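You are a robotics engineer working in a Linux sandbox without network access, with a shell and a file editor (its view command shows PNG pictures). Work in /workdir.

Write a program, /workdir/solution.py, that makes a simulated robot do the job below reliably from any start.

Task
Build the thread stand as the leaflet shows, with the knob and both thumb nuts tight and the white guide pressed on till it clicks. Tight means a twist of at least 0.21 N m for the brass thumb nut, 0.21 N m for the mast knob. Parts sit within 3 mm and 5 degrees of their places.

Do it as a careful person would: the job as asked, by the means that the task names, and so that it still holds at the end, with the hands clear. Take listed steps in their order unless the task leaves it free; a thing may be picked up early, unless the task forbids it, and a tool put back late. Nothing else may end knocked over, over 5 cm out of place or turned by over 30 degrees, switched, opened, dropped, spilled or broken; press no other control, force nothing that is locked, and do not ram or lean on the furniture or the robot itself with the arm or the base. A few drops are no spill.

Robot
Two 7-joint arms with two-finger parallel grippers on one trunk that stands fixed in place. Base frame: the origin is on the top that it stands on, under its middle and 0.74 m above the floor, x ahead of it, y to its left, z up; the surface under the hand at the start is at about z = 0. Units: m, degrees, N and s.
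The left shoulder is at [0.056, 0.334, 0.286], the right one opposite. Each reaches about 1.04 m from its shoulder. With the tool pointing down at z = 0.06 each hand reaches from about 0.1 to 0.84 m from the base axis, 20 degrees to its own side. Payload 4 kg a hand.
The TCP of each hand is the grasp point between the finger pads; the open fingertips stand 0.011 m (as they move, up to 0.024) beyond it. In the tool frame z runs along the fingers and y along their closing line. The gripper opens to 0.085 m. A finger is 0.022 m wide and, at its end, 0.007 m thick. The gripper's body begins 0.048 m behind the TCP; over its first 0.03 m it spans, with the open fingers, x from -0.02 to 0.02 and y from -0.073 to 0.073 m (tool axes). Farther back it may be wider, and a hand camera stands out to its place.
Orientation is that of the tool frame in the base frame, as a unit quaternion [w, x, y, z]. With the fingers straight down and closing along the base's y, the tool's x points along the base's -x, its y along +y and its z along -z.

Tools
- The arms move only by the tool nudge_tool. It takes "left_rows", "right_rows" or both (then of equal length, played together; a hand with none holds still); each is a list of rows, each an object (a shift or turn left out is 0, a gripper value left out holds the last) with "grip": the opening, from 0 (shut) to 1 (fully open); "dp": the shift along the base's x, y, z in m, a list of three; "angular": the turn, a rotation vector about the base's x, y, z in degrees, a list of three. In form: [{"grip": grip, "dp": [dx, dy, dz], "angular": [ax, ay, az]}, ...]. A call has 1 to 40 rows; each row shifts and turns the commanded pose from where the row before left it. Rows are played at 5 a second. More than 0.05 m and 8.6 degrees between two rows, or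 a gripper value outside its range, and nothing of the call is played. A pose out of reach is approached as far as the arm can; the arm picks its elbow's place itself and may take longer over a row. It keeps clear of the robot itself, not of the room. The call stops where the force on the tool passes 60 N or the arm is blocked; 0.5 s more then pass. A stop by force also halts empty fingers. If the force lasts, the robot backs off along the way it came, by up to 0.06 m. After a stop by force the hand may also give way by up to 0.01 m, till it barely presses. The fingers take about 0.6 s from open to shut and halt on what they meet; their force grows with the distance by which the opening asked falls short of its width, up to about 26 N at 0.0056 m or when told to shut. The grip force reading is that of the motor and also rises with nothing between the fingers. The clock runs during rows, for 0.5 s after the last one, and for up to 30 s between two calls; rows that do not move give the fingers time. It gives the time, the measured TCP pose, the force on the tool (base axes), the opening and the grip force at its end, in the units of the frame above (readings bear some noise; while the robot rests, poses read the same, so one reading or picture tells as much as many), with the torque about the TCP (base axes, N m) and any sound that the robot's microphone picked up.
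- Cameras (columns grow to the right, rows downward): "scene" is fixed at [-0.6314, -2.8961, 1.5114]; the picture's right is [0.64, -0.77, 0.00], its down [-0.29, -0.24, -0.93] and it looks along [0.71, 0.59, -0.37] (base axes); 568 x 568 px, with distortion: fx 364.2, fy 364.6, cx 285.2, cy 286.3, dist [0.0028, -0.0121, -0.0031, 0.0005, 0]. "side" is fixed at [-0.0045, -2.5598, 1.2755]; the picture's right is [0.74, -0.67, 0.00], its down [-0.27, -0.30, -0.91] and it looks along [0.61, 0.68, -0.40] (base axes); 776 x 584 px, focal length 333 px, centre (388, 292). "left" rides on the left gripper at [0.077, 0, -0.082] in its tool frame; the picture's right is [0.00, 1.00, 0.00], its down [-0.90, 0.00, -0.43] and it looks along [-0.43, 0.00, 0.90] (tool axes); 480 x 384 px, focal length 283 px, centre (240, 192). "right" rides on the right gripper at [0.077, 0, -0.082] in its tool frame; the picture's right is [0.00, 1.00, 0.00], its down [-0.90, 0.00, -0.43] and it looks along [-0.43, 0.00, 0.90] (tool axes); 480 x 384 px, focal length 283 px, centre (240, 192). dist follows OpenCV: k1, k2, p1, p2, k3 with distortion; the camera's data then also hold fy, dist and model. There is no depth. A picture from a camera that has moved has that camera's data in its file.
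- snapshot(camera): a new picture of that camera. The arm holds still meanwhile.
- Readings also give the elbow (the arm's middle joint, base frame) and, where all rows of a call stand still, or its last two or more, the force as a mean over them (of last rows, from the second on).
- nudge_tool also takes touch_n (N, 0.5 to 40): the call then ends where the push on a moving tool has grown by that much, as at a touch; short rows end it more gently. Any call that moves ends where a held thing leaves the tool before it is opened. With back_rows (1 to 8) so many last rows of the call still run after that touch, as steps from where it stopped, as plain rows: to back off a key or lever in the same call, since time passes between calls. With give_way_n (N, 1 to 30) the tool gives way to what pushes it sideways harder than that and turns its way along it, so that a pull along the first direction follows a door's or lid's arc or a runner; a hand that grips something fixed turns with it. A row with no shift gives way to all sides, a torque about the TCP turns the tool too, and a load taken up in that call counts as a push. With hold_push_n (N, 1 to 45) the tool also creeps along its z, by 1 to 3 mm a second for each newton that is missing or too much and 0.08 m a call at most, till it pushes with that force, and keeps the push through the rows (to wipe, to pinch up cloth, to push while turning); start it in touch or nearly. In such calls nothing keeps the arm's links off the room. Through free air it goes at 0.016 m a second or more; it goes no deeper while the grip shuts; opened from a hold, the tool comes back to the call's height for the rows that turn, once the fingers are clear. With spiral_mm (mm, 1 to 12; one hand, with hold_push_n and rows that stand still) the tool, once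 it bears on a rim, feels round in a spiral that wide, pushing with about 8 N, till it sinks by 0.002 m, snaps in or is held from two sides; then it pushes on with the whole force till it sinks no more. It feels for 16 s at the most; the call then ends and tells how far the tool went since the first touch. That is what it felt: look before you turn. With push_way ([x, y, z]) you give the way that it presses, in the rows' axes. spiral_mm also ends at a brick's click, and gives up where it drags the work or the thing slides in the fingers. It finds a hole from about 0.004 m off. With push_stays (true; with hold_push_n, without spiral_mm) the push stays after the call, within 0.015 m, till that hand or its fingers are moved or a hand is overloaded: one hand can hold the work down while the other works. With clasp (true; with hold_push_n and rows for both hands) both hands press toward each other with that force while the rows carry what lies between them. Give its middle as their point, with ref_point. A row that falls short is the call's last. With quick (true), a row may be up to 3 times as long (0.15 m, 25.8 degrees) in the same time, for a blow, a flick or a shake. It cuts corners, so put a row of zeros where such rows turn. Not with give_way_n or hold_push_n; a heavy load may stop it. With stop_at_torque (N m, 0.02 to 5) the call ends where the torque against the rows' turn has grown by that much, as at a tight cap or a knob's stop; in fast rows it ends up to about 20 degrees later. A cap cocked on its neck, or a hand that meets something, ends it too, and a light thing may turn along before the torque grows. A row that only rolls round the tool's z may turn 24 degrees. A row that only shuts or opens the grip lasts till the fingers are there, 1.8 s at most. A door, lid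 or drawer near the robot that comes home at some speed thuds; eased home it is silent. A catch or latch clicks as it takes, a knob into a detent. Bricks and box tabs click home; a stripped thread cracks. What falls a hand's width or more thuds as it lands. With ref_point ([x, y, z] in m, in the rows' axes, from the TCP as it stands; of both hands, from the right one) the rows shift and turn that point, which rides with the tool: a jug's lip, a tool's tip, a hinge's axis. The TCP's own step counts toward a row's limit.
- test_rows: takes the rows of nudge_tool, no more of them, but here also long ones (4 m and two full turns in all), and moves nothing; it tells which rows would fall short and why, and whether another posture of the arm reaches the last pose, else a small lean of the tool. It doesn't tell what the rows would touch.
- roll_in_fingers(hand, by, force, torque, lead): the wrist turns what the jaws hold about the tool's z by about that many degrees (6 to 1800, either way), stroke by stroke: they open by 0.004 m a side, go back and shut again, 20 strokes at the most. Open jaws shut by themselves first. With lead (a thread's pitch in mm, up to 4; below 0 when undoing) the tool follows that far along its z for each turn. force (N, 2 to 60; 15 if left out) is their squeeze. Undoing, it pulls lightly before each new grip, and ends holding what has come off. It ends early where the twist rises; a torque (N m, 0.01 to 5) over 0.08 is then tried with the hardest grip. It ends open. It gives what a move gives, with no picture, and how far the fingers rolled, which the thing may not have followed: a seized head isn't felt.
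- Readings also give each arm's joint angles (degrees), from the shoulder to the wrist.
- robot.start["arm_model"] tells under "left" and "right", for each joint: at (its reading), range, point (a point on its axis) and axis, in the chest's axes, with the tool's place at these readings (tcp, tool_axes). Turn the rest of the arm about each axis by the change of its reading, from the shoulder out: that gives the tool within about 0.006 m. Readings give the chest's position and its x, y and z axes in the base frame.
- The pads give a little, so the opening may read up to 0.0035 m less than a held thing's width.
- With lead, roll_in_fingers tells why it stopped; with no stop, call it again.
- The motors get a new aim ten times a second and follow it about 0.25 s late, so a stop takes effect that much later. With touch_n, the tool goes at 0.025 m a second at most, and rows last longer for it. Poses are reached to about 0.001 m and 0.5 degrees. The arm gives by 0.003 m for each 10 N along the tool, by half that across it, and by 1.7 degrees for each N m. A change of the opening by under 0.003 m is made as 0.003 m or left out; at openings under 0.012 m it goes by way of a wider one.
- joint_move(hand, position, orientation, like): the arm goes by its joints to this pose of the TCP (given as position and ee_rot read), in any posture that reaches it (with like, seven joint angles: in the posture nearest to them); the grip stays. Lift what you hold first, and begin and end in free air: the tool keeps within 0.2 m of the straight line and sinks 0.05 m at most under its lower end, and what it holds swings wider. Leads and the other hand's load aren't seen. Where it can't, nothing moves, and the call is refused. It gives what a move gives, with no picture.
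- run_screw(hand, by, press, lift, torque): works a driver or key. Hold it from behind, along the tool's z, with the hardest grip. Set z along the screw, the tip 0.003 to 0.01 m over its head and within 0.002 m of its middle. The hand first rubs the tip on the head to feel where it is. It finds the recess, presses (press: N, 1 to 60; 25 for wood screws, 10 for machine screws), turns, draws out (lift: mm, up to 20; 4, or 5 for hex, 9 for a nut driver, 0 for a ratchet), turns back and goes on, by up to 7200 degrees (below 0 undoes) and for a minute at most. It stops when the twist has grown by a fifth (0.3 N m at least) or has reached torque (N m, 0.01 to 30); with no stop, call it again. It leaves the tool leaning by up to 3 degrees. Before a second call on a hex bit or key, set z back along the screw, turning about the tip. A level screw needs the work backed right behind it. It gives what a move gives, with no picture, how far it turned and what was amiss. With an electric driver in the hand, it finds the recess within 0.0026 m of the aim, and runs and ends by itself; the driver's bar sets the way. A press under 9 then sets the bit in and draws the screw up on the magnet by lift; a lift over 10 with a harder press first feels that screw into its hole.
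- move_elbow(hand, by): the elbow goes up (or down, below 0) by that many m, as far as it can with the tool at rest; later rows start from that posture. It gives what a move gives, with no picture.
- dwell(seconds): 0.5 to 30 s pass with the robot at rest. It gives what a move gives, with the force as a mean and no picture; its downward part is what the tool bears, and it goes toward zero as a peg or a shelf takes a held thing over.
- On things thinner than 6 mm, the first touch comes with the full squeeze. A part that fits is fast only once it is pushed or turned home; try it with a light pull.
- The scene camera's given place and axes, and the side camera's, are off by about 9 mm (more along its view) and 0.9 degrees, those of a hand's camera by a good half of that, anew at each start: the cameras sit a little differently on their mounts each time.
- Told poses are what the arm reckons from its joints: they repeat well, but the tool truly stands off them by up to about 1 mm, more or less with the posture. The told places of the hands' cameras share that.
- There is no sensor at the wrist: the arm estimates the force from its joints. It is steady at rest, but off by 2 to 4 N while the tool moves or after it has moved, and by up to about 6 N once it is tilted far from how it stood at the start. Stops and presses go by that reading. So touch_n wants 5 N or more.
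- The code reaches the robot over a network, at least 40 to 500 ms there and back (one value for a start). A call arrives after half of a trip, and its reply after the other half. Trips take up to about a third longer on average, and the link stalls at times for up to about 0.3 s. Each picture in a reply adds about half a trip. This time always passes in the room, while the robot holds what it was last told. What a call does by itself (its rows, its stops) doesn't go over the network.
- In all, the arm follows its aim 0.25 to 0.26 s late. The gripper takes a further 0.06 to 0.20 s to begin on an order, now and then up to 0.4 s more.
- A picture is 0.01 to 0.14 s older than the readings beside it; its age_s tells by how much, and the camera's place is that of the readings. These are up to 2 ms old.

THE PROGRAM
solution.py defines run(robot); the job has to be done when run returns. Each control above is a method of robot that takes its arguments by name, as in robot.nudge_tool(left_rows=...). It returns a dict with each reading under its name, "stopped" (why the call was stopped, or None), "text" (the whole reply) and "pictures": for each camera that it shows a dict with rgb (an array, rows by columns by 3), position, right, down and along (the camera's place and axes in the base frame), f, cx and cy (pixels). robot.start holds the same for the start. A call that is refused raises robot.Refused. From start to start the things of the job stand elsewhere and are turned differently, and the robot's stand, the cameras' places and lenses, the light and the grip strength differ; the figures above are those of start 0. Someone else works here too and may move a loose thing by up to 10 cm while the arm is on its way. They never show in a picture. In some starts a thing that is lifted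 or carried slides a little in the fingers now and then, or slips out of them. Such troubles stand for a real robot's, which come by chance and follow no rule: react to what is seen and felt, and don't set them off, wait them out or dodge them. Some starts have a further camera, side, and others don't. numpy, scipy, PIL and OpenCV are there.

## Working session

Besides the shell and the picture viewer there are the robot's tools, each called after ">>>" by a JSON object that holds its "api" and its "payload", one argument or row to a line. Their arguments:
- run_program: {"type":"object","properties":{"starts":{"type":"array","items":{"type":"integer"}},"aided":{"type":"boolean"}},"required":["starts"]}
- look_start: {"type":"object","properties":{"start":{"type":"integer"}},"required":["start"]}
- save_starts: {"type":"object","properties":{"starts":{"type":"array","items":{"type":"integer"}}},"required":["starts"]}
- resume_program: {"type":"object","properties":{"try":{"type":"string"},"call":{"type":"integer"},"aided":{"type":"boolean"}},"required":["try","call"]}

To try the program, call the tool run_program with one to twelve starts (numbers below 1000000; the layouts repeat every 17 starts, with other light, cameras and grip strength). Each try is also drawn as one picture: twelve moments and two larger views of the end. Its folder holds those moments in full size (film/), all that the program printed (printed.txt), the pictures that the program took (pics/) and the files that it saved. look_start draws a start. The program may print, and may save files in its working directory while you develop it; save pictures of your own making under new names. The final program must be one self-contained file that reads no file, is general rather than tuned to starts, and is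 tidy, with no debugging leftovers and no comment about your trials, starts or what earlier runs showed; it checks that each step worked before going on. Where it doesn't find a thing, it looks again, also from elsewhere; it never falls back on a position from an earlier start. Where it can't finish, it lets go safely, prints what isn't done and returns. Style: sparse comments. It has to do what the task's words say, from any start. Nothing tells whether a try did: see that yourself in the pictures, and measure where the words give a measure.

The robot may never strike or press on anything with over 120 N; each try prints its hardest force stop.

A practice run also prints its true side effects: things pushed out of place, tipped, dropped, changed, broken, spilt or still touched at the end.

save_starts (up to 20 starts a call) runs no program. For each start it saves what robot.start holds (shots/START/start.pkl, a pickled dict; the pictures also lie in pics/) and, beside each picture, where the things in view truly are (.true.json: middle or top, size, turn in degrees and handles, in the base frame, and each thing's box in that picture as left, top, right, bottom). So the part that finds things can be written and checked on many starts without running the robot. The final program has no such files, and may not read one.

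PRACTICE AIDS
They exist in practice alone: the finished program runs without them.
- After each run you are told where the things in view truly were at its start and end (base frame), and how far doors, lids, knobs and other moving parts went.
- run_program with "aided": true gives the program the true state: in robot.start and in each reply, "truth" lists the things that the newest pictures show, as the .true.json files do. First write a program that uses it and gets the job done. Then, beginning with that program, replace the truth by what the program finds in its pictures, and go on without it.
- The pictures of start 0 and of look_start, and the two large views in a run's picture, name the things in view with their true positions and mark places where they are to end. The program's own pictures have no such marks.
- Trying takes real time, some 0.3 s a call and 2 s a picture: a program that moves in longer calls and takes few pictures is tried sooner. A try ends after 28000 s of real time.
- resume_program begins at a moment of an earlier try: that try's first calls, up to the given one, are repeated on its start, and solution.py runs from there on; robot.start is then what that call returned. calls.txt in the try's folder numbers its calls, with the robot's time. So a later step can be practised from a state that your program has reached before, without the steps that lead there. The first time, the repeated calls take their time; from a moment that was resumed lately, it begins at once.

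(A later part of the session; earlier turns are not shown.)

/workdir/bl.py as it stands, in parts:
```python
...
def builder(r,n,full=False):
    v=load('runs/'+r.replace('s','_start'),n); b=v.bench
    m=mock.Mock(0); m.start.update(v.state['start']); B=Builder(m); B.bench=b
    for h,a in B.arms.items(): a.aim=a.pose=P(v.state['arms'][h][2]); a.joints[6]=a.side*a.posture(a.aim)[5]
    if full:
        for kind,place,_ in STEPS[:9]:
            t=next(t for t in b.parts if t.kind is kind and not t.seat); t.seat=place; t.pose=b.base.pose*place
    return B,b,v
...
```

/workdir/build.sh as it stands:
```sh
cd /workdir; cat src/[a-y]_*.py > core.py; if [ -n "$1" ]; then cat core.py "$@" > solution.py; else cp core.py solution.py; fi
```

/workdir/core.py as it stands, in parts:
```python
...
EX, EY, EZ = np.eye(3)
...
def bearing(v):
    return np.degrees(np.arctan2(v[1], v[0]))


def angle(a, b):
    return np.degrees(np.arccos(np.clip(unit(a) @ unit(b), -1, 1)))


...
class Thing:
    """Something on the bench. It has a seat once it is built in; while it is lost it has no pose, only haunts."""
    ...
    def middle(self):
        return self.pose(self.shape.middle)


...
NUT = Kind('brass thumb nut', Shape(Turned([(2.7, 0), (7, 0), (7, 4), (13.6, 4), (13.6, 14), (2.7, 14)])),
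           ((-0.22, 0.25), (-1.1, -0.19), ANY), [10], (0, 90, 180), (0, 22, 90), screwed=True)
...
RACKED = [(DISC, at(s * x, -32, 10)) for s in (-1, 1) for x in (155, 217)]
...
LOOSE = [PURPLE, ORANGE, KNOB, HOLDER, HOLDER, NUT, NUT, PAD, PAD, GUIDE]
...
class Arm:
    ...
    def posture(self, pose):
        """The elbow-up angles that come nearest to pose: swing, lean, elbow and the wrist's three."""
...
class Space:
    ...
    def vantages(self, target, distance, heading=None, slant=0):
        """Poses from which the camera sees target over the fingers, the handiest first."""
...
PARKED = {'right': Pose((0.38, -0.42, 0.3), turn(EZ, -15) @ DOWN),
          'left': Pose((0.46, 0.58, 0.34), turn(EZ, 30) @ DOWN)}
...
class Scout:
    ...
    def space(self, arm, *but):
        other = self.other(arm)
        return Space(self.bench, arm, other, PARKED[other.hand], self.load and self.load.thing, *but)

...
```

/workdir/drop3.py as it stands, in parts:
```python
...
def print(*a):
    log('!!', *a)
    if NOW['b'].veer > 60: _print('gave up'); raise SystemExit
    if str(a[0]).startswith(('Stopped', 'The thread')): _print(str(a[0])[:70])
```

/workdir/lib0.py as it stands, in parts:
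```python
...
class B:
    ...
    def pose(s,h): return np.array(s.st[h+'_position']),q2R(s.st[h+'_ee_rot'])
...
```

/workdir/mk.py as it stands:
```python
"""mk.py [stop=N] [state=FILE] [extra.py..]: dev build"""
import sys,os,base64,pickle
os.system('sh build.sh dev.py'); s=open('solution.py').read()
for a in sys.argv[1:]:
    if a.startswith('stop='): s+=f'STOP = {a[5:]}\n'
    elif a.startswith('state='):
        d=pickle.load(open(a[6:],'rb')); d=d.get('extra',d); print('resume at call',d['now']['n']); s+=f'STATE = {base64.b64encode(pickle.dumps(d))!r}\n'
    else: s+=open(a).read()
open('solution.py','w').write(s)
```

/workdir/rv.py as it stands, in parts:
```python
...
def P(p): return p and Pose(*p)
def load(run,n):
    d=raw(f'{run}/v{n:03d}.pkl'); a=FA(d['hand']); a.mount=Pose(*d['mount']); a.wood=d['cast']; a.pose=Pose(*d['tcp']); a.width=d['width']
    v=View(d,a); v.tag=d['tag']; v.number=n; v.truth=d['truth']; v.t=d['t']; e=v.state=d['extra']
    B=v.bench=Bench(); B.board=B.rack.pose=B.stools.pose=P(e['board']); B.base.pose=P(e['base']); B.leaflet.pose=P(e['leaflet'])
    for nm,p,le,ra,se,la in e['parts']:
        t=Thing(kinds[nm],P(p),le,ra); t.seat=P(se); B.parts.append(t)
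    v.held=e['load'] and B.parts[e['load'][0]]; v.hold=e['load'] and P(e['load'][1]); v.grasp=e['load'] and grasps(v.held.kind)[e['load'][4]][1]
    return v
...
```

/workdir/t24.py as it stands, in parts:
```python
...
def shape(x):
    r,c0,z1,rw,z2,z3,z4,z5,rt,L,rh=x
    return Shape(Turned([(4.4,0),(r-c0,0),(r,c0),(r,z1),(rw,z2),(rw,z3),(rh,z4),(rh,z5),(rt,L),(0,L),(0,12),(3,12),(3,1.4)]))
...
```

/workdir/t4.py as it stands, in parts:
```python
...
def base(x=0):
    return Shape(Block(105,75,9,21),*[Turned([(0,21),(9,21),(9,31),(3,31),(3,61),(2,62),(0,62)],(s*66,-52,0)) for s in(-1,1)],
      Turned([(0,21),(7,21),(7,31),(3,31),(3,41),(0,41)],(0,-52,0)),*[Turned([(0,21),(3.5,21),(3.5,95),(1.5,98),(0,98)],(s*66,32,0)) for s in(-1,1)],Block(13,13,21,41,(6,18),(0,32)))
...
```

```bash
cd /workdir && cat src/h_plan.py src/k_handle.py
```

```text
# ---------------------------------------------------------------- grasps

# Where on a finger's pad a part may be held, the best first: mm across the finger and back from its tip.
PAD_POINTS = [(0, 10), (0, 7), (0, 4.5), (5, 6), (-5, 6), (0, 3), (7, 4), (-7, 4), (8, 3), (-8, 3), (0, 1.4)]
HOVER = 0.014
ROOMY, TIGHT = 3 * MM, 1 * MM  # room round the hand as it takes a part


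class Grasp:
    """A way to hold a part at a spot where it is so wide, with the tool turned by R in the part's frame."""

    def __init__(self, kind, spot, wide, R, across, depth):
        self.tilt, tip = round(angle(R[:, 2], -EZ)), fingertip(wide)
        self.tool = Pose(spot - R @ [across * MM, 0, tip - depth * MM], R)
        x, y, z = self.tool.local(kind.shape.skin).T
        self.width = 2 * abs(y[(abs(x) < 11.5 * MM) & (z < tip + 0.5 * MM)]).max(initial=0)
        self.opening, self.loose = min(FULL_OPENING, self.width + 14 * MM), self.width + 9 * MM
        self.back = max(0.045, tip - z.min() + 0.02)
        self.taking, self.letting_go = hand_boxes(self.width, self.opening), hand_boxes(self.width, self.loose)
        self.mishaps = 0
        gap = hand_boxes(self.width + 2 * MM).gaps(np.c_[x, y, z]).min()
        self.sound = abs(self.width - wide) < 3.5 * MM and gap > 0

    def snug(self):
        grasp = copy.copy(self)
        grasp.opening, grasp.taking = self.loose, self.letting_go
        return grasp

    def moved_to(self, tool):
        grasp = copy.copy(self)
        grasp.tool = tool
        return grasp


@functools.cache
def grasps(kind):
    """All sound grasps of a kind with their costs, the best first; a short part that lies may be taken by its ends."""
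    shape, options = kind.shape, []
    spots = [(8 * k, height * EZ) for k, height in enumerate(kind.holds)]
    spots += [(30, spots[0][1] + x * EX) for x in (-0.04, 0.04) if kind is GUIDE_ARM]
    for (cost, spot), tilt in itertools.product(spots, range(-135, 136, 15)):
        wide = np.ptp(shape.skin[abs(shape.skin[:, 2] - spot[2]) < 2 * MM, 1])
        options += [(cost + 0.3 * abs(tilt) + 3 * k, Grasp(kind, spot, wide, DOWN @ turn(EY, tilt), *point))
                    for k, point in enumerate(PAD_POINTS) if tilt or not point[0]]
    for k, side in itertools.product(range(3), (-90, 90)) if kind.rolls and shape.height < 0.06 else ():
        options.append((45 + 3 * k, Grasp(kind, shape.middle, shape.height, turn(EX, side) @ DOWN, *PAD_POINTS[k])))
    return sorted((option for option in options if option[1].sound), key=lambda option: option[0])


def pinches(kind, pose):
    """Grasps of a part as it lies, from all sides; the fingers may turn it as they close."""
    shape, options = kind.shape, []
    reach = int(np.ptp(shape.skin @ kind.lengthwise) / 0.05)
    for k, yaw, slope in grid(range(-reach, reach + 1), range(0, 360, 15), (0, -20, 20, -40, 40)):
        R = pose.R.T @ turn(EZ, yaw + bearing(pose.R @ kind.lengthwise)) @ DOWN @ turn(EY, slope)
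        spot, skew = shape.middle + 0.022 * k * kind.lengthwise, abs(wrap(angle(R[:, 1], kind.lengthwise), 90))
        for n, point in enumerate(PAD_POINTS[:8]) if abs(R[:, 1] @ kind.lengthwise) * shape.radius < 0.035 else ():
            wide = Grasp(kind, spot, kind.width, R, *point).width
            options.append((skew + 8 * abs(k) + 3 * n, Grasp(kind, spot, wide, R, *point)))
    return sorted((option for option in options if option[1].sound), key=lambda option: option[0])


class Goal:
    """Where a part is to go: its pose, the height at which it meets its post, and how far it may be let fall."""

    def __init__(self, shape, pose, entry=None):
        self.pose, self.final = pose, entry is not None
        self.rise = entry - pose.p[2] if self.final else 0.01
        guided = np.clip(0.6 * shape.height, 0.012, 0.025)
        slack = self.rise - guided if self.final else 0.008 if pose.z[2] < 0.7 else 0.004
        self.drops = [drop * MM for drop in (0.5, 3, 7, 12) if drop * MM < max(MM, slack)]
        self.turned = 0

    def bears(self, thing):
        return self.final and norm((thing.middle - self.pose.p)[:2]) < 0.015

    def engages(self, thing):
        return thing.kind.screwed and self.bears(thing) and angle(thing.pose.z, EZ) < 6


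def spins(kind, pose):
    """The poses in which the part looks the same."""
    if kind.turns:
        return [pose * at(0, 0, 0, yaw) for yaw in np.arange(0, 360, 360 / kind.turns)]
    tilt = angle(pose.z, EZ)
    R = turn(EZ, bearing(pose.z)) @ turn(EY, tilt) if tilt > 5 else swing(EZ, pose.z)
    return [Pose(pose.p, R @ turn(EZ, yaw)) for yaw in np.arange(0, 360, 10)]


def easiest(space, poses, grasp, hand, clearance, onward, posture, screwing=False):
    """Of the part's poses, the one that leaves the hand most room, also onward and backward, for least turning."""
    arm, options = space.arm, []
    for pose in poses:
        tool = pose * grasp.tool
        slope = angle(tool.z, -EZ)
        if slope < 70 and abs(tool.R[2, 1]) < 0.7 and arm.reaches(tool) and not arm.shuns(q := arm.posture(tool)):
            strain = (8 - np.minimum(q - LIMITS[:, 0], LIMITS[:, 1] - q)).clip(0).sum()
            if screwing:
                strain += 0.2 * max(0, q[5] + STROKE) if q[2] > 38 else np.inf
            options.append((0.3 * slope + 0.04 * abs(q - posture).max() + strain, q, pose, tool))
    best = np.inf, None, None
    for effort, q, pose, tool in sorted(options, key=lambda option: option[0]):
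        if effort >= best[0]:
            break
        room = space.room(q, hand)
        cost = effort + 2.5 * max(0, 10 - room / MM)
        ways = (share * way for way in (-grasp.back * tool.z, onward)
                for share in np.linspace(1, 0, max(3, int(norm(way) / 0.018)), endpoint=False))
        if room >= clearance and cost < best[0] and all(space.allows(tool.shifted(d), hand, clearance) for d in ways):
            best = cost, pose, q
    return best


def release_for(space, kind, grasp, goal, posture, clearance=TIGHT):
    """The cost of bringing a held part to goal, and the part's pose as it is let go."""
    best = np.inf, None
    for drop in goal.drops:
        if 1.5 * drop / MM < best[0]:
            cost, pose, _ = easiest(space, spins(kind, goal.pose.up(drop)), grasp, grasp.letting_go, clearance,
                                    (goal.rise + HOVER - drop) * EZ, posture, kind.screwed and goal.final)
            best = min(best, (cost + 1.5 * drop / MM, pose), key=lambda option: option[0])
    return best


class Plan:
    def __init__(self, cost, arm, grasp, pick, goal):
        self.cost, self.arm, self.grasp, self.pick, self.goal = cost, arm, grasp, pick, goal
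        self.standoff = pick.shifted(-grasp.back * pick.z)


def plan_move(spaces, kind, pose, goal, steepest=135, clearance=ROOMY, choice=None):
    """The easiest way for one of the arms to take a part from pose to goal; None if there is none."""
    best, poses = None, [pose] if choice else spins(kind, pose)
    if kind.reversible and kind.rolls and not choice:
        poses += spins(kind, pose * Pose().turned(DOWN, kind.shape.middle))
    for cost, grasp in choice or grasps(kind):
        if best and cost > best.cost - 15:
            break
        if goal.final and grasp.tilt > steepest * (not kind.screwed) or abs(angle(goal.pose.z, EZ) - grasp.tilt) > 65:
            continue
        cost += 10 * grasp.mishaps
        grasp = grasp if clearance >= ROOMY else grasp.snug()
        for space in spaces:
            posture = space.arm.present_posture()
            if kind.screwed and goal.final:
                posture[5] = -STROKE
            taking, spun, q = easiest(space, poses, grasp, grasp.taking, clearance, 0.03 * EZ, posture)
            total = cost + taking + release_for(space, kind, grasp, goal, q)[0] if spun else np.inf
            total += 4 * (space is not spaces[0])
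            if total < (best.cost if best else np.inf):
                best = Plan(total, space.arm, grasp, spun * grasp.tool, goal)
    return best


def resting_places(bench, thing, tilt):
    """Level places with room round them where a part may be put down at this tilt, the best first."""
    shape, board = thing.shape, bench.board
    cells = grid(np.arange(-40, 41), np.arange(-30, 21), [0])
    points = np.vstack([t.pose(t.shape.skin[::9]) for t in bench.things(thing)])
    room = np.reshape([(norm((points - p)[:, :2]) - 0.4 * points[:, 2]).min() for p in board(cells / 100)], (81, 51))
    cells = grid(np.arange(-30, 31, 2), np.arange(-22, 11, 2), [0])
    spots, options = board(cells / 100), []
    handy = -0.25 * abs(norm(spots[:, :2]) - 0.5).clip(0.1) - 0.05 * norm(spots - bench.base.pose.p)
    handy -= 0.05 * norm(spots - thing.middle) + 0.01 * (bench.floor(spots) == 0)
    yaws, each = (range(0, 360, 45), 2) if tilt or thing.kind.turns else ([0], 6)
    for yaw in yaws:
        R = board.R @ turn(EZ, yaw) @ turn(EY, tilt)
        foot = np.unique(np.round((shape.skin - shape.middle) @ R.T @ board.R * [100, 100, 0]), axis=0).astype(int)
        under = cells[:, None] + foot
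        level = np.ptp(bench.floor(board((under + np.sign(foot)) / 100)), axis=1) == 0
        free = room[(under[..., 0] + 40).clip(0, 80), (under[..., 1] + 30).clip(0, 50)].min(1)
        merit = free.clip(max=0.04) + handy - 0.01 * unit(spots) @ R[:, 2]
        merit += thing.kind.turns * bench.floor(spots).clip(max=0.01)
        merit[~level | (free < 0.008) | (under[..., 1].min(1) < -23)] = -1
        for _ in range(each):
            k = merit.argmax()
            options += [(merit[k], Pose(spots[k] - R @ shape.middle, R))] * bool(merit[k] > -1)
            merit[norm(spots - spots[k]) < 0.08] = -1
    return [Goal(shape, bench.settled(shape, pose)) for _, pose in sorted(options, key=lambda option: -option[0])[:8]]


def plan_aside(spaces, thing, goal, tilts, steepest, clearance):
    """A move to a resting place, at one of these tilts, from which the part can go on toward goal."""
    bench, kind = spaces[0].bench, thing.kind
    for tilt in tilts:
        onward = [goal] + (resting_places(bench, thing, 0)[:1] if tilt > 45 and 0 in kind.asides else [])
        failures = 0
        for rest in resting_places(bench, thing, tilt):
            first = failures < 3 and plan_move(spaces, kind, thing.pose, rest, clearance=clearance)
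            failures += not first
            then = rest.pose if tilt > 45 else bench.settled(kind.shape, rest.pose * Pose(R=turn(EY, -tilt)))
            if first and (not goal or any(plan_move(spaces, kind, then, g, steepest) for g in onward[::-1])):
                return first


def plan_rescue(spaces, thing):
    """A move of a hemmed-in part into the open, as it lies."""
    choice = pinches(thing.kind, thing.pose)
    tilt = min(thing.kind.rests, key=lambda rest: abs(rest - angle(thing.pose.z, EZ)))
    plans = (plan_move(spaces, thing.kind, thing.pose, rest, 180, TIGHT, choice)
             for rest in resting_places(spaces[0].bench, thing, tilt)[:4] if norm(rest.pose.p - thing.pose.p) > 0.03)
    return next(filter(None, plans), None)


def plan_touch(spaces, top, onward):
    """An arm and a pose with its shut fingertips on a point and room to go onward; the hand leans if it must."""
    for lean, space in itertools.product(directions(40, 20), spaces):
        R = DOWN @ swing(EZ, lean)
        corner = fingertip(0) * EZ - (3 * R[2]).clip(-1, 1) * [9, 6, 0] * MM
        touch = grasps(GUIDE)[0][1].moved_to(Pose(-R @ corner, R))
        _, pose, _ = easiest(space, spins(GUIDE, Pose(top)), touch, hand_boxes(0), TIGHT, onward,
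                             space.arm.present_posture())
        if pose:
            return space.arm, pose * touch.tool


def free_runs(bench, thing):
    """For each sector of the bench, the direction in which a part can slide farthest, and how far."""
    shape, steps = thing.shape, np.arange(31) * 5 * MM
    core = thing.pose(shape.middle + (shape.skin[::5] - shape.middle) * (1 - 4 * MM / np.ptp(shape.skin, axis=0)))
    near = [t for t in bench.things(thing) if norm(t.middle - thing.middle) < t.shape.radius + 0.25]
    runs = []
    for yaw in range(-10, 350, 5):
        way = bench.board.R @ turn(EZ, yaw) @ EX
        P = core + steps[:, None, None] * way
        hits = np.any([bench.floor(P) > P[..., 2]] + [t.shape.inside(t.pose.local(P)) for t in near], 0).mean(1)
        free = (hits < hits[0] + 0.01) & [bench.covers(thing.middle + step * way, -0.1 * step) for step in steps]
        runs.append((way, 5 * MM * np.cumprod(free[1:]).sum()))
    return [max(runs[k + 2], *runs[k:k + 6], key=lambda run: run[1]) for k in range(0, 72, 6)]


def plan_drag(spaces, thing, tried):
    """The shortest untried pull that brings a hemmed-in part to where it can be taken, else a long one.

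    Pulls across the part come first, as they lay it flat. Returns the pull, an arm and its fingertips' pose."""
    kind, skin, length = thing.kind, thing.pose(thing.shape.skin), thing.pose.R @ thing.kind.lengthwise
    tools = [(thing.pose * grasp.tool, grasp.taking) for _, grasp in pinches(kind, thing.pose)]
    tools = [(tool, hand) for tool, hand in tools if tool(hand.corners)[..., 2].min() > skin[:, 2].min() + MM
             and abs((tool.p - thing.middle) @ length) < 0.045][:40]
    runs = [run for run in free_runs(spaces[0].bench, thing) if all(angle(run[0], way) > 20 for way in tried)]
    runs.sort(key=lambda run: 0.02 * abs(run[0] @ length) - min(run[1], 0.04) - 0.05 * run[1])
    spots = [(thing.middle + offset * length)[:2] for offset in ((0, 0.035, -0.035) if kind.turns else (0,))]
    tops = [[*spot, skin[norm(skin[:, :2] - spot) < 0.012, 2].max()] for spot in spots]
    tops = [top for top in tops if plan_touch(spaces, top, MM * EZ)]

    def frees(pull):
        return any(space.allows(tool.shifted(pull), hand, ROOMY) for tool, hand in tools for space in spaces)

    freeing = (min(far, step + 0.012) * way for step in np.arange(1, 15) * 0.01
               for way, far in runs if far >= step and frees(step * way))
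    others = (np.clip(far, 0.02, 0.07) * way for way, far in runs[:4])
    for pull in itertools.chain(itertools.islice(freeing, 6), others) if tops else ():
        for touch in filter(None, (plan_touch(spaces, top, pull) for top in tops)):
            return pull, *touch


# ---------------------------------------------------------------- taking and putting

class Handler(Keeper):
    def __init__(self, robot):
        super().__init__(robot)
        self.pulls = []

    def spaces(self, arm, *but):
        return [self.space(a, *but) for a in (arm, self.other(arm))]

    def plan(self, thing, goal, arm, clearance, *but):
        """Rather than fit a part with a steeply tilted hand, stands it up nearby first."""
        spaces, kind = self.spaces(arm, thing, *but), thing.kind
        standing, lying = ([tilt for tilt in kind.asides if (tilt < 45) == up] for up in (True, False))
        return (goal and plan_move(spaces, kind, thing.pose, goal, 30, clearance)
                or plan_aside(spaces, thing, goal, standing, 30, clearance)
                or goal and plan_move(spaces, kind, thing.pose, goal, 135, clearance)
                or plan_aside(spaces, thing, goal, lying, 135, clearance))

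    def fetch(self, thing, goal):
        """Takes up a part on its way to goal, or else the part that is in its way; tells where that goes next."""
        arm = self.inspect(thing)
        loose = [t for t in self.bench.parts if t.pose and not t.seat and t is not thing]
        near = [t for t in loose if norm(t.middle - thing.middle) < 0.22]
        near.sort(key=lambda t: norm((t.middle - thing.middle)[:2]) - t.middle[2])
        for clearance in (ROOMY, TIGHT):
            plan = self.plan(thing, goal, arm, clearance)
            if plan:
                self.take(thing, plan)
                return plan.goal
            for other in near[:4] if goal and self.plan(thing, goal, arm, clearance, *near[:4]) else ():
                if self.plan(thing, goal, arm, clearance, other) and self.plan(other, None, arm, clearance):
                    return self.fetch(other, None)
        if self.forgive():
            return self.fetch(thing, goal)
        plan = plan_rescue(self.spaces(arm, thing), thing)
        if plan:
            self.take(thing, plan)
            return plan.goal
        self.drag(thing, self.spaces(arm, thing))
        raise Trouble(f'the {thing.kind.name} lay where it could not be taken')

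    def poise(self, arm, touch):
        """Brings the shut fingertips just over the pose in which they touch something."""
        self.travel(arm, touch.shifted(-0.03 * touch.z), 0)
        arm.line(touch.up(7 * MM))

    def drag(self, thing, spaces):
        """Draws a part away from what hems it in, with the fingertips pressed lightly on its top."""
        plan = plan_drag(spaces, thing, [pull for place, pull in self.pulls if norm(place - thing.middle) < 8 * MM])
        if not plan:
            raise Trouble(f'no room for the fingertips on the {thing.kind.name}')
        pull, arm, touch = plan
        self.pulls += [(thing.middle, pull), (thing.middle + pull, -pull)]
        self.poise(arm, touch)
        arm.push(7, 8)
        arm.line(arm.aim.shifted(pull), 4 * MM, hold_push_n=7, push_way=[0, 0, -1], touch_n=20)
        self.withdraw(arm, 0.04)
        thing.pose = thing.pose.shifted(pull)
        thing.lose()

    def pinpoint(self, thing, view):
        """A part's pose from just before the fingers."""
        kind, others = thing.kind, self.bench.things(thing)
        views = [view] + [v for v in thing.views[:2] if v.arm is view.arm or thing.leaning]
        if thing.racked:
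            pose = fit(kind.shape, thing.pose, views, (1.5, 1.5, 0.5), (0.7, 0.7, 2), others=others)
        else:
            pose = self.bench.refine(kind, thing.pose, views, others, thing.leaning)
        if not kind.turns:
            pose = Pose(pose.p, swing(thing.pose.z, pose.z) @ thing.pose.R)
        if (norm(pose(kind.shape.middle) - thing.middle) > 5 * MM or pose.degrees_to(thing.pose) > 7
                or likeness(kind, pose, [view], others) < 0.3):
            self.blanks.append((kind, thing.middle))
            if self.doubted(thing):
                thing.lose()
            raise Trouble(f'the {kind.name} is not where it was')
        return pose

    def take(self, thing, plan):
        arm, grasp = plan.arm, plan.grasp
        grasp.mishaps += 1
        self.travel(arm, plan.standoff, grasp.opening)
        view = self.look(arm)
        if self.watch(view, thing):
            raise Trouble('something has been moved')
        pose = self.pinpoint(thing, view)
        pick, thing.pose = pose * thing.pose.inv() * plan.pick, pose
        arm.play([pick.shifted(-back * pick.z) for back in np.linspace(grasp.back - 4 * MM, 0, 12)], touch_n=9)
        if norm(arm.pose.p - pick.p) > 3.5 * MM:
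            self.withdraw(arm, grasp.back)
            raise Trouble(f'the fingers met something by the {thing.kind.name}')
        arm.grip(0)
        if not -6 * MM < arm.width - grasp.width < 3 * MM:
            self.blanks += [(thing.kind, thing.middle)] * bool(arm.width < 2 * MM)
            self.withdraw(arm, grasp.back, grasp.opening)
            thing.lose()
            raise Trouble(f'the grip on the {thing.kind.name} is amiss')
        self.load = Load(arm, thing, grasp)
        self.load.hold = self.load.hold.shifted(arm.pose.local(pick.p) * [1, 0, 1])
        thing.leave()
        if not plan.goal.engages(thing):
            self.lift(0.03 + plan.goal.bears(thing) * plan.goal.rise)
        grasp.mishaps -= 1

    def lift(self, height):
        """Raises the load; one that is caught on a thread or slides in the fingers is put back."""
        load = self.load
        arm, thing, start = load.arm, load.thing, load.arm.aim
        caught = thing.kind.screwed and thing.haunts[-1].racked
        stopped = arm.line(start.up(height), 0.01, **{'touch_n': 12} if caught else {})
        if stopped or load.slid():
            if not load.slipped():
                arm.line(start, 0.004, **{} if caught else {'touch_n': 7})
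                self.let_go(thing.pose)
                thing.lose()
            raise Trouble(f'the {thing.kind.name} did not come up')

    def withdraw(self, arm, back, opening=None):
        if opening:
            arm.grip(opening)
        arm.line(arm.aim.shifted(-back * arm.aim.z), 0.015)
        arm.reckon()

    def let_go(self, pose):
        """Opens the fingers on a part that is then to lie at pose, and looks at it from a little way back."""
        load, self.load = self.load, None
        load.thing.pose, load.thing.leaning, load.thing.views = pose, False, []
        self.withdraw(load.arm, load.grasp.back, load.grasp.loose)
        return self.look(load.arm)

    def hover(self, goal, jolted=False):
        """Brings the load over goal and sees how it sits in the hand; returns the view and the pose to let it go in."""
        load = self.load
        arm, kind = load.arm, load.thing.kind
        for _ in range(3):
            hold = load.hold
            grasp = load.grasp.moved_to(hold.inv())
            _, pose = release_for(self.space(arm), kind, grasp, goal, arm.present_posture(), TIGHT / 10)
            if not pose:
                break
            self.travel(arm, pose.up(goal.pose.p[2] + goal.rise + HOVER - pose.p[2]) * hold.inv())
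            view = self.look(arm)
            if load.slipped():
                break
            if load.crooked:
                return view, pose
            load.hold = fit_held(kind.shape, hold, view, jolted)
            load.thing.pose = arm.pose * load.hold
            if load.slid() and view.agreement(*view.outline(kind.shape, load.thing.pose, held=True)[1:3]) < 0.2:
                load.dangle()
            if norm(load.hold.inv().p - hold.inv().p) < 3 * MM and load.hold.degrees_to(hold) < 4:
                return view, pose
        raise Trouble(f'the {kind.name} cannot be put down as it is held')

    def lower(self, tool, left):
        """Lowers the tool till it is at that pose or meets something, most gently with that far left to go."""
        arm = self.load.arm
        heights = [arm.aim.p[2] - tool.p[2] - MM]
        while heights[-1] > 0:
            heights.append(max(0, heights[-1] - (1.5 if abs(heights[-1] - left) < 6 * MM else 4) * MM))
        arm.play([tool.up(h) for h in heights], touch_n=7)
        if self.load.slipped():
            raise Trouble(f'the {self.load.thing.kind.name} slipped out')
        return arm.pose.p[2] - tool.p[2]

    def set_down(self, goal):
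        thing = self.load.thing
        view, pose = self.hover(goal)
        if self.watch(view, thing):
            raise Trouble('something has been moved')
        self.lower(pose * self.load.hold.inv(), 0)
        if angle(pose.z, EZ) < 45:
            pose = pose.turned(swing(pose.z, EZ), pose.p)
        self.check(thing, self.let_go(self.bench.settled(thing.shape, pose)))

    def recover(self):
        """Frees the hands after a trouble: what one still holds is put down."""
        load = self.load
        if not load:
            return
        arm, thing = load.arm, load.thing
        for attempt in range(3):
            if not self.load or load.slipped():
                break
            with reported():
                arm.line(arm.aim.up(0.02), 0.01)
                arm.reckon()
                grasp, space = load.grasp.moved_to(load.hold.inv()), self.space(arm)
                goals = (goal for tilt in thing.kind.asides for goal in resting_places(self.bench, thing, tilt)
                         if release_for(space, thing.kind, grasp, goal, arm.present_posture())[1])
                for goal in itertools.islice(goals, attempt, attempt + 1):
                    self.set_down(goal)
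        if self.load:
            if not load.slipped():
                arm.line(Pose([*arm.aim.p[:2], 0.03], arm.aim.R), 0.005, touch_n=6)
            thing.pose, self.load = arm.pose * load.hold, None
            thing.lose()
            self.withdraw(arm, 0.03, load.grasp.opening)
```

```bash
cd /workdir && ls runs/037_start128/pics/*.png | tail -16 | xargs -n1 basename | tr '\n' ' ' && cat show.py | head -20 && python3 show.py 2 1 $(ls runs/037_start128/pics/*.png | tail -14 | head -4)
```

```text
200_right.png 202_right.png 208_right.png 243_right.png 246_left.png 248_left.png 250_left.png 252_left.png 254_left.png 256_left.png 259_left.png 261_left.png 263_left.png 265_left.png 267_left.png 269_left.png import sys,pickle,cv2,numpy as np,glob
def load(f):
    if f.endswith('.pkl'): return pickle.load(open(f,'rb'))['rgb'][:,:,::-1].copy()
    return cv2.imread(f)
def mont(ims,cols,out='v.png'):
    h=max(i.shape[0] for i in ims); w=max(i.shape[1] for i in ims)
    ims=[np.pad(i,((0,h-i.shape[0]),(0,w-i.shape[1]),(0,0))) for i in ims]
    while len(ims)%cols: ims.append(ims[0]*0)
    cv2.imwrite(out,np.vstack([np.hstack(ims[i:i+cols]) for i in range(0,len(ims),cols)]))
if __name__=='__main__':
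    cols=int(sys.argv[1]); sc=float(sys.argv[2]); ims=[]
    for f in sys.argv[3:]:
        im=cv2.resize(load(f),None,fx=sc,fy=sc,interpolation=cv2.INTER_CUBIC if sc>1 else cv2.INTER_AREA); cv2.putText(im,f.split('/')[-1][:-4],(3,14),0,.5,(0,255,255),1); ims.append(im)
    mont(ims,cols)
```

View /workdir/v.png

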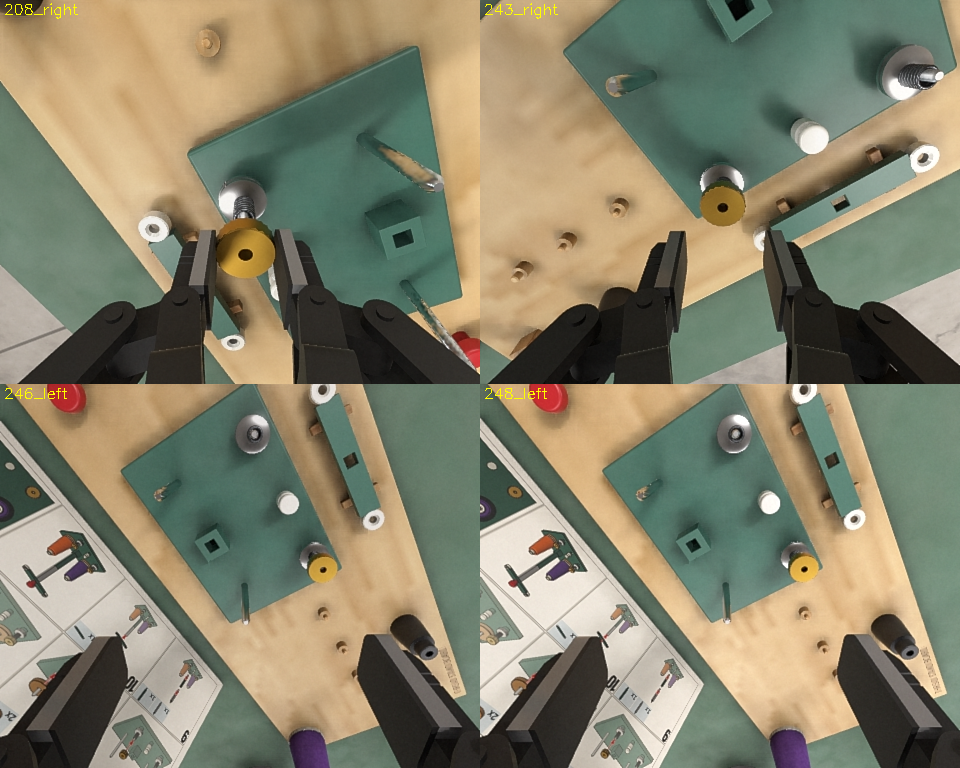

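```bash
cd /workdir && export OMP_NUM_THREADS=1 && python3 mk.py stop=0
```

```text
(no output)
```

>>> {"api": "run_program", "payload": {
  "starts": [128],
  "aided": true
}}

```text
start 128: the program ran to its end; ended at 94 s after 37 calls; force stops 0; side effects: none; picture: runs/038_start128/film.png
truly, at the start (base frame, m): cone holder middle [0.392, -0.081, 0.036], turned -164.0 degrees; cork pad middle [0.201, -0.189, 0.005], turned -159.0 degrees; purple yarn cone middle [0.15, -0.034, 0.065], turned -133.0 degrees; cork pad middle [0.745, 0.146, 0.005], turned -13.0 degrees; tension disc middle [0.606, 0.25, 0.021], turned 45.0 degrees; cone holder middle [0.691, 0.257, 0.036], turned 129.0 degrees; tension spring middle [0.691, 0.334, 0.028], turned 45.0 degrees; green mast middle [0.308, -0.159, 0.075], turned 45.0 degrees; orange yarn cone middle [0.504, 0.506, 0.056], turned 52.0 degrees; silver mast middle [0.795, 0.329, 0.079], turned 45.0 degrees; guide arm middle [0.56, 0.076, 0.022], turned 45.0 degrees; mast knob middle [0.547, 0.337, 0.021], turned -75.0 degrees; brass thumb nut middle [0.872, 0.354, 0.007], turned 103.0 degrees; thread stand leaflet middle [0.307, 0.342, 0.133], turned 45.0 degrees; thread stand base middle [0.474, 0.163, 0.054], turned 45.0 degrees; thread stand board middle [0.488, 0.148, 0.015], turned 45.0 degrees
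truly, at the end (base frame, m): cone holder middle [0.392, -0.081, 0.036], turned -164.0 degrees; cork pad middle [0.201, -0.189, 0.005], turned -159.0 degrees; tension disc middle [0.387, 0.03, 0.021], turned 45.0 degrees; tension disc middle [0.343, -0.013, 0.021], turned 45.0 degrees; purple yarn cone middle [0.15, -0.034, 0.065], turned -133.0 degrees; tension spring middle [0.302, -0.054, 0.028], turned 45.0 degrees; cork pad middle [0.745, 0.146, 0.005], turned -13.0 degrees; cone holder middle [0.691, 0.257, 0.036], turned 129.0 degrees; green mast middle [0.308, -0.159, 0.075], turned 45.0 degrees; orange yarn cone middle [0.504, 0.506, 0.056], turned 52.0 degrees; silver mast middle [0.795, 0.329, 0.079], turned 45.0 degrees; guide arm middle [0.56, 0.076, 0.022], turned 45.0 degrees; china guide middle [0.353, 0.183, 0.018], turned 74.0 degrees; brass thumb nut middle [0.262, -0.067, 0.016], turned 69.0 degrees; thread stand base middle [0.474, 0.163, 0.054], turned 45.0 degrees; thread stand board middle [0.488, 0.148, 0.015], turned 45.0 degrees
```

```bash
cd /workdir && export OMP_NUM_THREADS=1 && grep -v '^   #' runs/038_start128/log.txt | tail -8 | cut -c1-700; cat bl.py; ls runs/038_start128 | tr '\n' ' '; cat t75.py | head -30
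```

```text
   view 11 #29 look_at
   view 12 #31 look_at
   view 13 #33 look_at
   view 14 #35 look_at
   view 15 #37 look_at
 take_stock: ['purple yarn cone [-368.1, 90.7, 56.4] t0 s0.80', 'orange yarn cone [263.8, 221.9, 47.6] t0 s0.75', 'mast knob [175.8, 71.2, 12.1] t1 s0.83', 'cone holder [220.2, -86.7, 27.5] t1 s0.79', 'cone holder [-230.7, -115.4, 27.1] t0 s0.72', 'brass thumb nut [418.6, -146.9, -0.6] t22 s0.84', 'brass thumb nut [-311.9, -12.9, 7.3] t1 s0.84', 'cork pad [-441.8, -55.3, -4.2] t1 s0.91', 'cork pad [179.9, -203.9, -4.0] t1 s0.90', 'china guide [-71.0, 100.6, 8.8] t89 s0.73'] (9s)
STEP 0 china guide after call 37 t93.0 cpu 11
END t93.0 calls 37 views 15 cpu 11
from rv import *
import mock,time
def builder(r,n,full=False):
    v=load('runs/'+r.replace('s','_start'),n); b=v.bench
    m=mock.Mock(0); m.start.update(v.state['start']); B=Builder(m); B.bench=b
    for h,a in B.arms.items(): a.aim=a.pose=P(v.state['arms'][h][2]); a.joints[6]=a.side*a.posture(a.aim)[5]
    if full:
        for kind,place,_ in STEPS[:9]:
            t=next(t for t in b.parts if t.kind is kind and not t.seat); t.seat=place; t.pose=b.base.pose*place
    return B,b,v
def uv(b,p): return (b.board.local(p)*1e3).round().astype(int).tolist()
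calls.txt film film.png log.txt pics printed.txt solution.py state0.pkl v001.pkl v002.pkl v003.pkl v004.pkl v005.pkl v006.pkl v007.pkl v008.pkl v009.pkl v010.pkl v011.pkl v012.pkl v013.pkl v014.pkl v015.pkl from rv import *
T=[]
for a in sys.argv[3:]:
    r,n=a.split(':'); run='runs/'+r.replace('s','_start')
    if n=='c':
        L=open(run+'/log.txt').read().split('\n')
        for l in L:
            if l.startswith('   view'): k=int(l.split()[1])
            if l.startswith(' check'): n=k
    im=full(load(run,abs(int(n))),float(sys.argv[2]),int(n)<0); cv2.putText(im,r,(3,30),0,.5,(0,255,255),1); T.append(im)
sheet(T,int(sys.argv[1]))
```

```bash
cd /workdir && cat src/e_arm.py
```

```text
# ---------------------------------------------------------------- the arms

UPPER_ARM, FOREARM, HAND = 0.4208, 0.3143, 0.3095
LIMITS = np.array([(-160, 160), (-50, 118), (14, 143), (-165, 165), (8, 114), (-166, 166)])
FULL_OPENING = 0.085
STROKE = 130  # degrees of roll either way in screwing
GIVE = 0.3 * MM  # per newton along the tool
LENS = Pose((0.077, 0, -0.082), turn(EY, -25.5) @ turn(EZ, 90))
HAND_BODY = [(-22, 22, -38, 38, -80, -48), (-41, 41, -41, 41, -110, -80, 36), (-46, 46, -46, 46, -350, -110, 44),
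             (55, 100, -16, 16, -112, -74), (30, 80, -47, 47, -168, -112, 15), (-60, -30, -18, 18, -122, -84)]


def fingertip(width):
    """How far the fingertips stand beyond the TCP."""
    return np.sqrt(0.0575 ** 2 - (width / 2 - 0.0055) ** 2) - 0.033


def fingers(width, opening):
    """Boxes (mm) round the fingers as they go between width and opening."""
    tip, back, a, b = fingertip(width) / MM, fingertip(opening) / MM, width / 2 / MM, opening / 2 / MM
    one = [(-11, 11, a, b + 7.5, back - 38, tip), (-9, 9, a, b + 14, back - 38, tip - 9),
           (-15, 15, a, b + 34, back - 54, tip - 36), (-20, 20, a / 2, b / 3 + 60, -80, tip - 54)]
    return one + [(x0, x1, -y1, -y0, z0, z1) for x0, x1, y0, y1, z0, z1 in one]


def rolls(pose, degrees, step=23.5):
    count = int(abs(degrees) / step) + 1
    return [pose * at(0, 0, 0, degrees * (k + 1) / count) for k in range(count)]


class Arm:
    def __init__(self, robot, hand):
        self.robot, self.hand = robot, hand
        points = np.array(robot.start['arm_model'][hand]['point']) + robot.start['chest position']
        self.shoulder = np.r_[points[0, :2], points[1, 2]]
        self.side = 1 if hand == 'left' else -1
        self.mount = Pose()
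        self.wood = np.zeros(3)
        self.heard, self.missed = '', []
        self.read(robot.start)
        self.aim = self.pose

    def read(self, reply):
        w, x, y, z = reply[self.hand + '_ee_rot']
        self.pose = Pose(reply[self.hand + '_position'], Rotation.from_quat([x, y, z, w]).as_matrix())
        self.width = reply[self.hand + '_gripper_width']
        self.force = np.array(reply[self.hand + '_force'])
        self.joints = np.array(reply[self.hand + '_joint angles'])
        self.heard += str(reply.get('heard') or '')
        self.reply = reply
        return reply

    def posture(self, pose):
        """The elbow-up angles that come nearest to pose: swing, lean, elbow and the wrist's three."""
        wrist = pose.p - HAND * pose.z - self.shoulder
        d = np.clip(norm(wrist), 0.15, UPPER_ARM + FOREARM - 1e-4)
        elbow = np.degrees(np.arccos((d * d - UPPER_ARM ** 2 - FOREARM ** 2) / (2 * UPPER_ARM * FOREARM)))
        rise = np.degrees(np.arccos((UPPER_ARM ** 2 + d * d - FOREARM ** 2) / (2 * UPPER_ARM * d)))
        lean = angle(wrist, EZ) - rise
        M = (turn(EZ, bearing(wrist)) @ turn(EY, lean + elbow)).T @ pose.R
        return np.array([bearing(wrist), lean, elbow, bearing(M[:, 2]), angle(M[:, 2], EZ),
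                         bearing([M[2, 0], -M[2, 1]])])

    def reaches(self, pose):
        q = self.posture(pose)
        behind_trunk = self.side * (q[0] - bearing(-self.shoulder)) < 0
        return not behind_trunk and bool(((q > LIMITS[:, 0]) & (q < LIMITS[:, 1])).all())

    def shuns(self, q):
        """Whether posture q is like one that the arm has lately failed to get to."""
        return any((abs(q - missed) < [15, 15, 20, 30, 30, 40]).all() for missed in self.missed)

    def frames(self, q):
        """The tool's pose, the elbow and the wrist in posture q."""
        upper = turn(EZ, q[0]) @ turn(EY, q[1])
        lower = upper @ turn(EY, q[2])
        R = lower @ turn(EZ, q[3]) @ turn(EY, q[4]) @ turn(EZ, q[5] + 180)
        elbow = self.shoulder + UPPER_ARM * upper[:, 2]
        wrist = elbow + FOREARM * lower[:, 2]
        return Pose(wrist + HAND * R[:, 2], R), elbow, wrist

    def present_posture(self):
        q = self.posture(self.aim)
        q[5] += 360 * round((self.side * self.joints[6] - q[5]) / 360)
        return q

    @property
    def roll(self):
        return self.present_posture()[5]

    def play(self, poses, opening=None, then=None, **options):
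        """Leads the commanded pose through poses, one row each; tells why it stopped, if it did.

        The fingers go to opening in the first row, and to then in the last."""
        rows = [{'dp': (b.p - a.p).tolist(), 'angular': rotation_vector(b.R @ a.R.T).tolist()}
                for a, b in zip([self.aim, *poses], poses)]
        for row, width in ((rows[0], opening), (rows[-1], then)):
            if width is not None:
                row['grip'] = float(min(1, width / FULL_OPENING))
        for first in range(0, len(rows), 40):
            try:
                self.read(self.robot.nudge_tool(**{self.hand + '_rows': rows[first:first + 40]}, **options))
            except self.robot.Refused as refusal:
                self.aim = poses[first - 1] if first else self.aim
                raise Trouble(f'a move was refused: {refusal}')
            if self.reply['stopped']:
                self.aim = self.pose
                if 'touch_n' in options and len(poses) > 1:
                    way = unit(poses[-1].p - poses[-2].p)
                    self.aim = poses[-1].shifted(way * (way @ (self.pose.p - poses[-1].p)))
                return self.reply['stopped']
        self.aim = self.pose.up(-GIVE * self.force[2]) if 'hold_push_n' in options else poses[-1]

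    def line(self, goal, step=0.04, degrees=8, **options):
        count = int(max(norm(goal.p - self.aim.p) / step, self.aim.degrees_to(goal) / degrees)) + 1
        return self.play([self.aim.toward(goal, (k + 1) / count) for k in range(count)], **options)

    def retrace(self, way, aloft):
        """Goes back along a way that could not be followed to its end: to its start or, to stay aloft, to its top."""
        reached = np.argmin([norm(pose.p - self.aim.p) + pose.degrees_to(self.aim) * 2 * MM for pose in way])
        first = np.argmax([round(pose.p[2], 2) for pose in way[:reached + 1]]) if aloft else 0
        self.line(way[reached])
        self.reckon()
        self.play([self.aim.toward(way[reached], 0.5), *way[first:reached + 1][::-1]])
        self.reckon()

    def grip(self, opening):
        self.play([self.aim], opening)

    def push(self, newtons, rows=6, **options):
        self.play([self.aim] * rows, hold_push_n=newtons, push_way=[0, 0, -1], **options)

    def reckon(self):
        """In free air the commanded pose is near the measured one; tells by how much it was thought to differ."""
        off = norm(self.pose.p - self.aim.p) + self.pose.degrees_to(self.aim) * 2 * MM
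        self.aim = self.aim.toward(self.pose, 0.3 if off < 2.5 * MM else 1)
        return off

    def raise_elbow(self):
        """The elbow sags as the wrist rolls; routes count on its being up."""
        if norm(self.reply[self.hand + '_elbow'] - self.frames(self.present_posture())[1]) > 0.18:
            with contextlib.suppress(self.robot.Refused):
                self.read(self.robot.move_elbow(hand=self.hand, by=0.3))

    def swing_to(self, goal):
        """Goes to goal by the joints, into the elbow-up posture."""
        q = self.posture(goal)
        like = [-self.side * q[0], q[1], 0, q[2], self.side * q[3], q[4], self.side * q[5]]
        x, y, z, w = Rotation.from_matrix(goal.R).as_quat().tolist()
        try:
            self.read(self.robot.joint_move(hand=self.hand, position=goal.p.tolist(), orientation=[w, x, y, z],
                                            like=[float(a) for a in like]))
        except self.robot.Refused:
            return False
        self.aim = self.pose if self.reply['stopped'] else goal
        return not self.reply['stopped']

    def look(self):
        self.shot = self.robot.snapshot(camera=self.hand)
        return View(self.shot['pictures'][self.hand], self)
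```

```bash
cd /workdir && export OMP_NUM_THREADS=1 && sh build.sh && cat rv.py | head -40 && cat > t87.py <<'E'
from bl import *
import pickle
d=pickle.load(open('runs/038_start128/state0.pkl','rb'))
B,b,v=builder('038s128',15)
kinds = {k.name: k for k in LOOSE + [r[0] for r in RACKED]}
b.board=b.rack.pose=b.stools.pose=P(d['board']); b.base.pose=P(d['base']); b.leaflet.pose=P(d['leaflet'])
b.parts=[Thing(kinds[n],P(p),le,ra) for n,p,le,ra,se,la in d['parts']]
for a in B.arms.values(): a.aim=a.pose=PARKED[a.hand]; a.joints[6]=a.side*a.posture(a.aim)[5]
nut=max((t for t in b.parts if t.kind is NUT),key=lambda t:t.middle[0])
print(nut.middle, 0.18 + np.ptp(nut.pose(nut.shape.hull), axis=0).max() / 2)
for dist in (.18,.19,.195,.2,.21,.22,.24,.26,.3,.34,.42):
    V=list(B.space(B.arms['left']).vantages(nut.middle,dist))
    print(dist,len(V),[(round(bearing(p.R[:,1])),round(angle(p.z,-EZ))) for p in V[:4]])
E
python3 t87.py
```

```text
"""load logged views with their state"""
from dsl import *
kinds={k.name:k for k in LOOSE+[r[0] for r in RACKED]}
def P(p): return p and Pose(*p)
def load(run,n):
    d=raw(f'{run}/v{n:03d}.pkl'); a=FA(d['hand']); a.mount=Pose(*d['mount']); a.wood=d['cast']; a.pose=Pose(*d['tcp']); a.width=d['width']
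    v=View(d,a); v.tag=d['tag']; v.number=n; v.truth=d['truth']; v.t=d['t']; e=v.state=d['extra']
    B=v.bench=Bench(); B.board=B.rack.pose=B.stools.pose=P(e['board']); B.base.pose=P(e['base']); B.leaflet.pose=P(e['leaflet'])
    for nm,p,le,ra,se,la in e['parts']:
        t=Thing(kinds[nm],P(p),le,ra); t.seat=P(se); B.parts.append(t)
    v.held=e['load'] and B.parts[e['load'][0]]; v.hold=e['load'] and P(e['load'][1]); v.grasp=e['load'] and grasps(v.held.kind)[e['load'][4]][1]
    return v
def tags(run): return [(k+1,pickle.load(open(f,'rb'))['tag']) for k,f in enumerate(sorted(glob.glob(run+'/v[0-9]*.pkl')))]
def sheet(T,cols):
    T=list(T)
    while len(T)%cols: T.append(0*T[0])
    cv2.imwrite('v.png',np.vstack([np.hstack(T[i:i+cols]) for i in range(0,len(T),cols)]))
def full(v,scale=1,over=True):
    im=cv2.resize(np.ascontiguousarray(v.rgb[:,:,::-1]),None,fx=scale,fy=scale,interpolation=cv2.INTER_CUBIC)
    for t in v.bench.things() if over else ():
        if t.kind in(LEAFLET,STOOLS,RACK): continue
        for p in (v.outline(t.shape,t.pose,(),t is v.held)[1]+.5)*scale-.5: cv2.circle(im,(int(p[0]*8),int(p[1]*8)),5,(255,255,0),-1,cv2.LINE_AA,3)
    cv2.putText(im,f'{v.number} {v.tag}',(3,13),0,.5,(0,255,255),1); return im
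if __name__=='__main__':
    run=glob.glob(f'runs/{sys.argv[1]}')[0]
    sheet([full(load(run,abs(int(n))),float(sys.argv[3]),int(n)>0) for n in sys.argv[4:]],int(sys.argv[2]))
[0.8739157  0.35518616 0.00841441] 0.19444830195715868
0.18 0 []
0.19 0 []
0.195 0 []
0.2 0 []
0.21 0 []
0.22 0 []
0.24 0 []
0.26 2 [(-120, 45), (-105, 45)]
0.3 5 [(-105, 30), (-135, 45), (-120, 45), (-105, 45)]
0.34 8 [(-105, 30), (-90, 30), (-120, 30), (60, 30)]
0.42 12 [(-105, 30), (-75, 30), (-90, 30), (-120, 30)]
```

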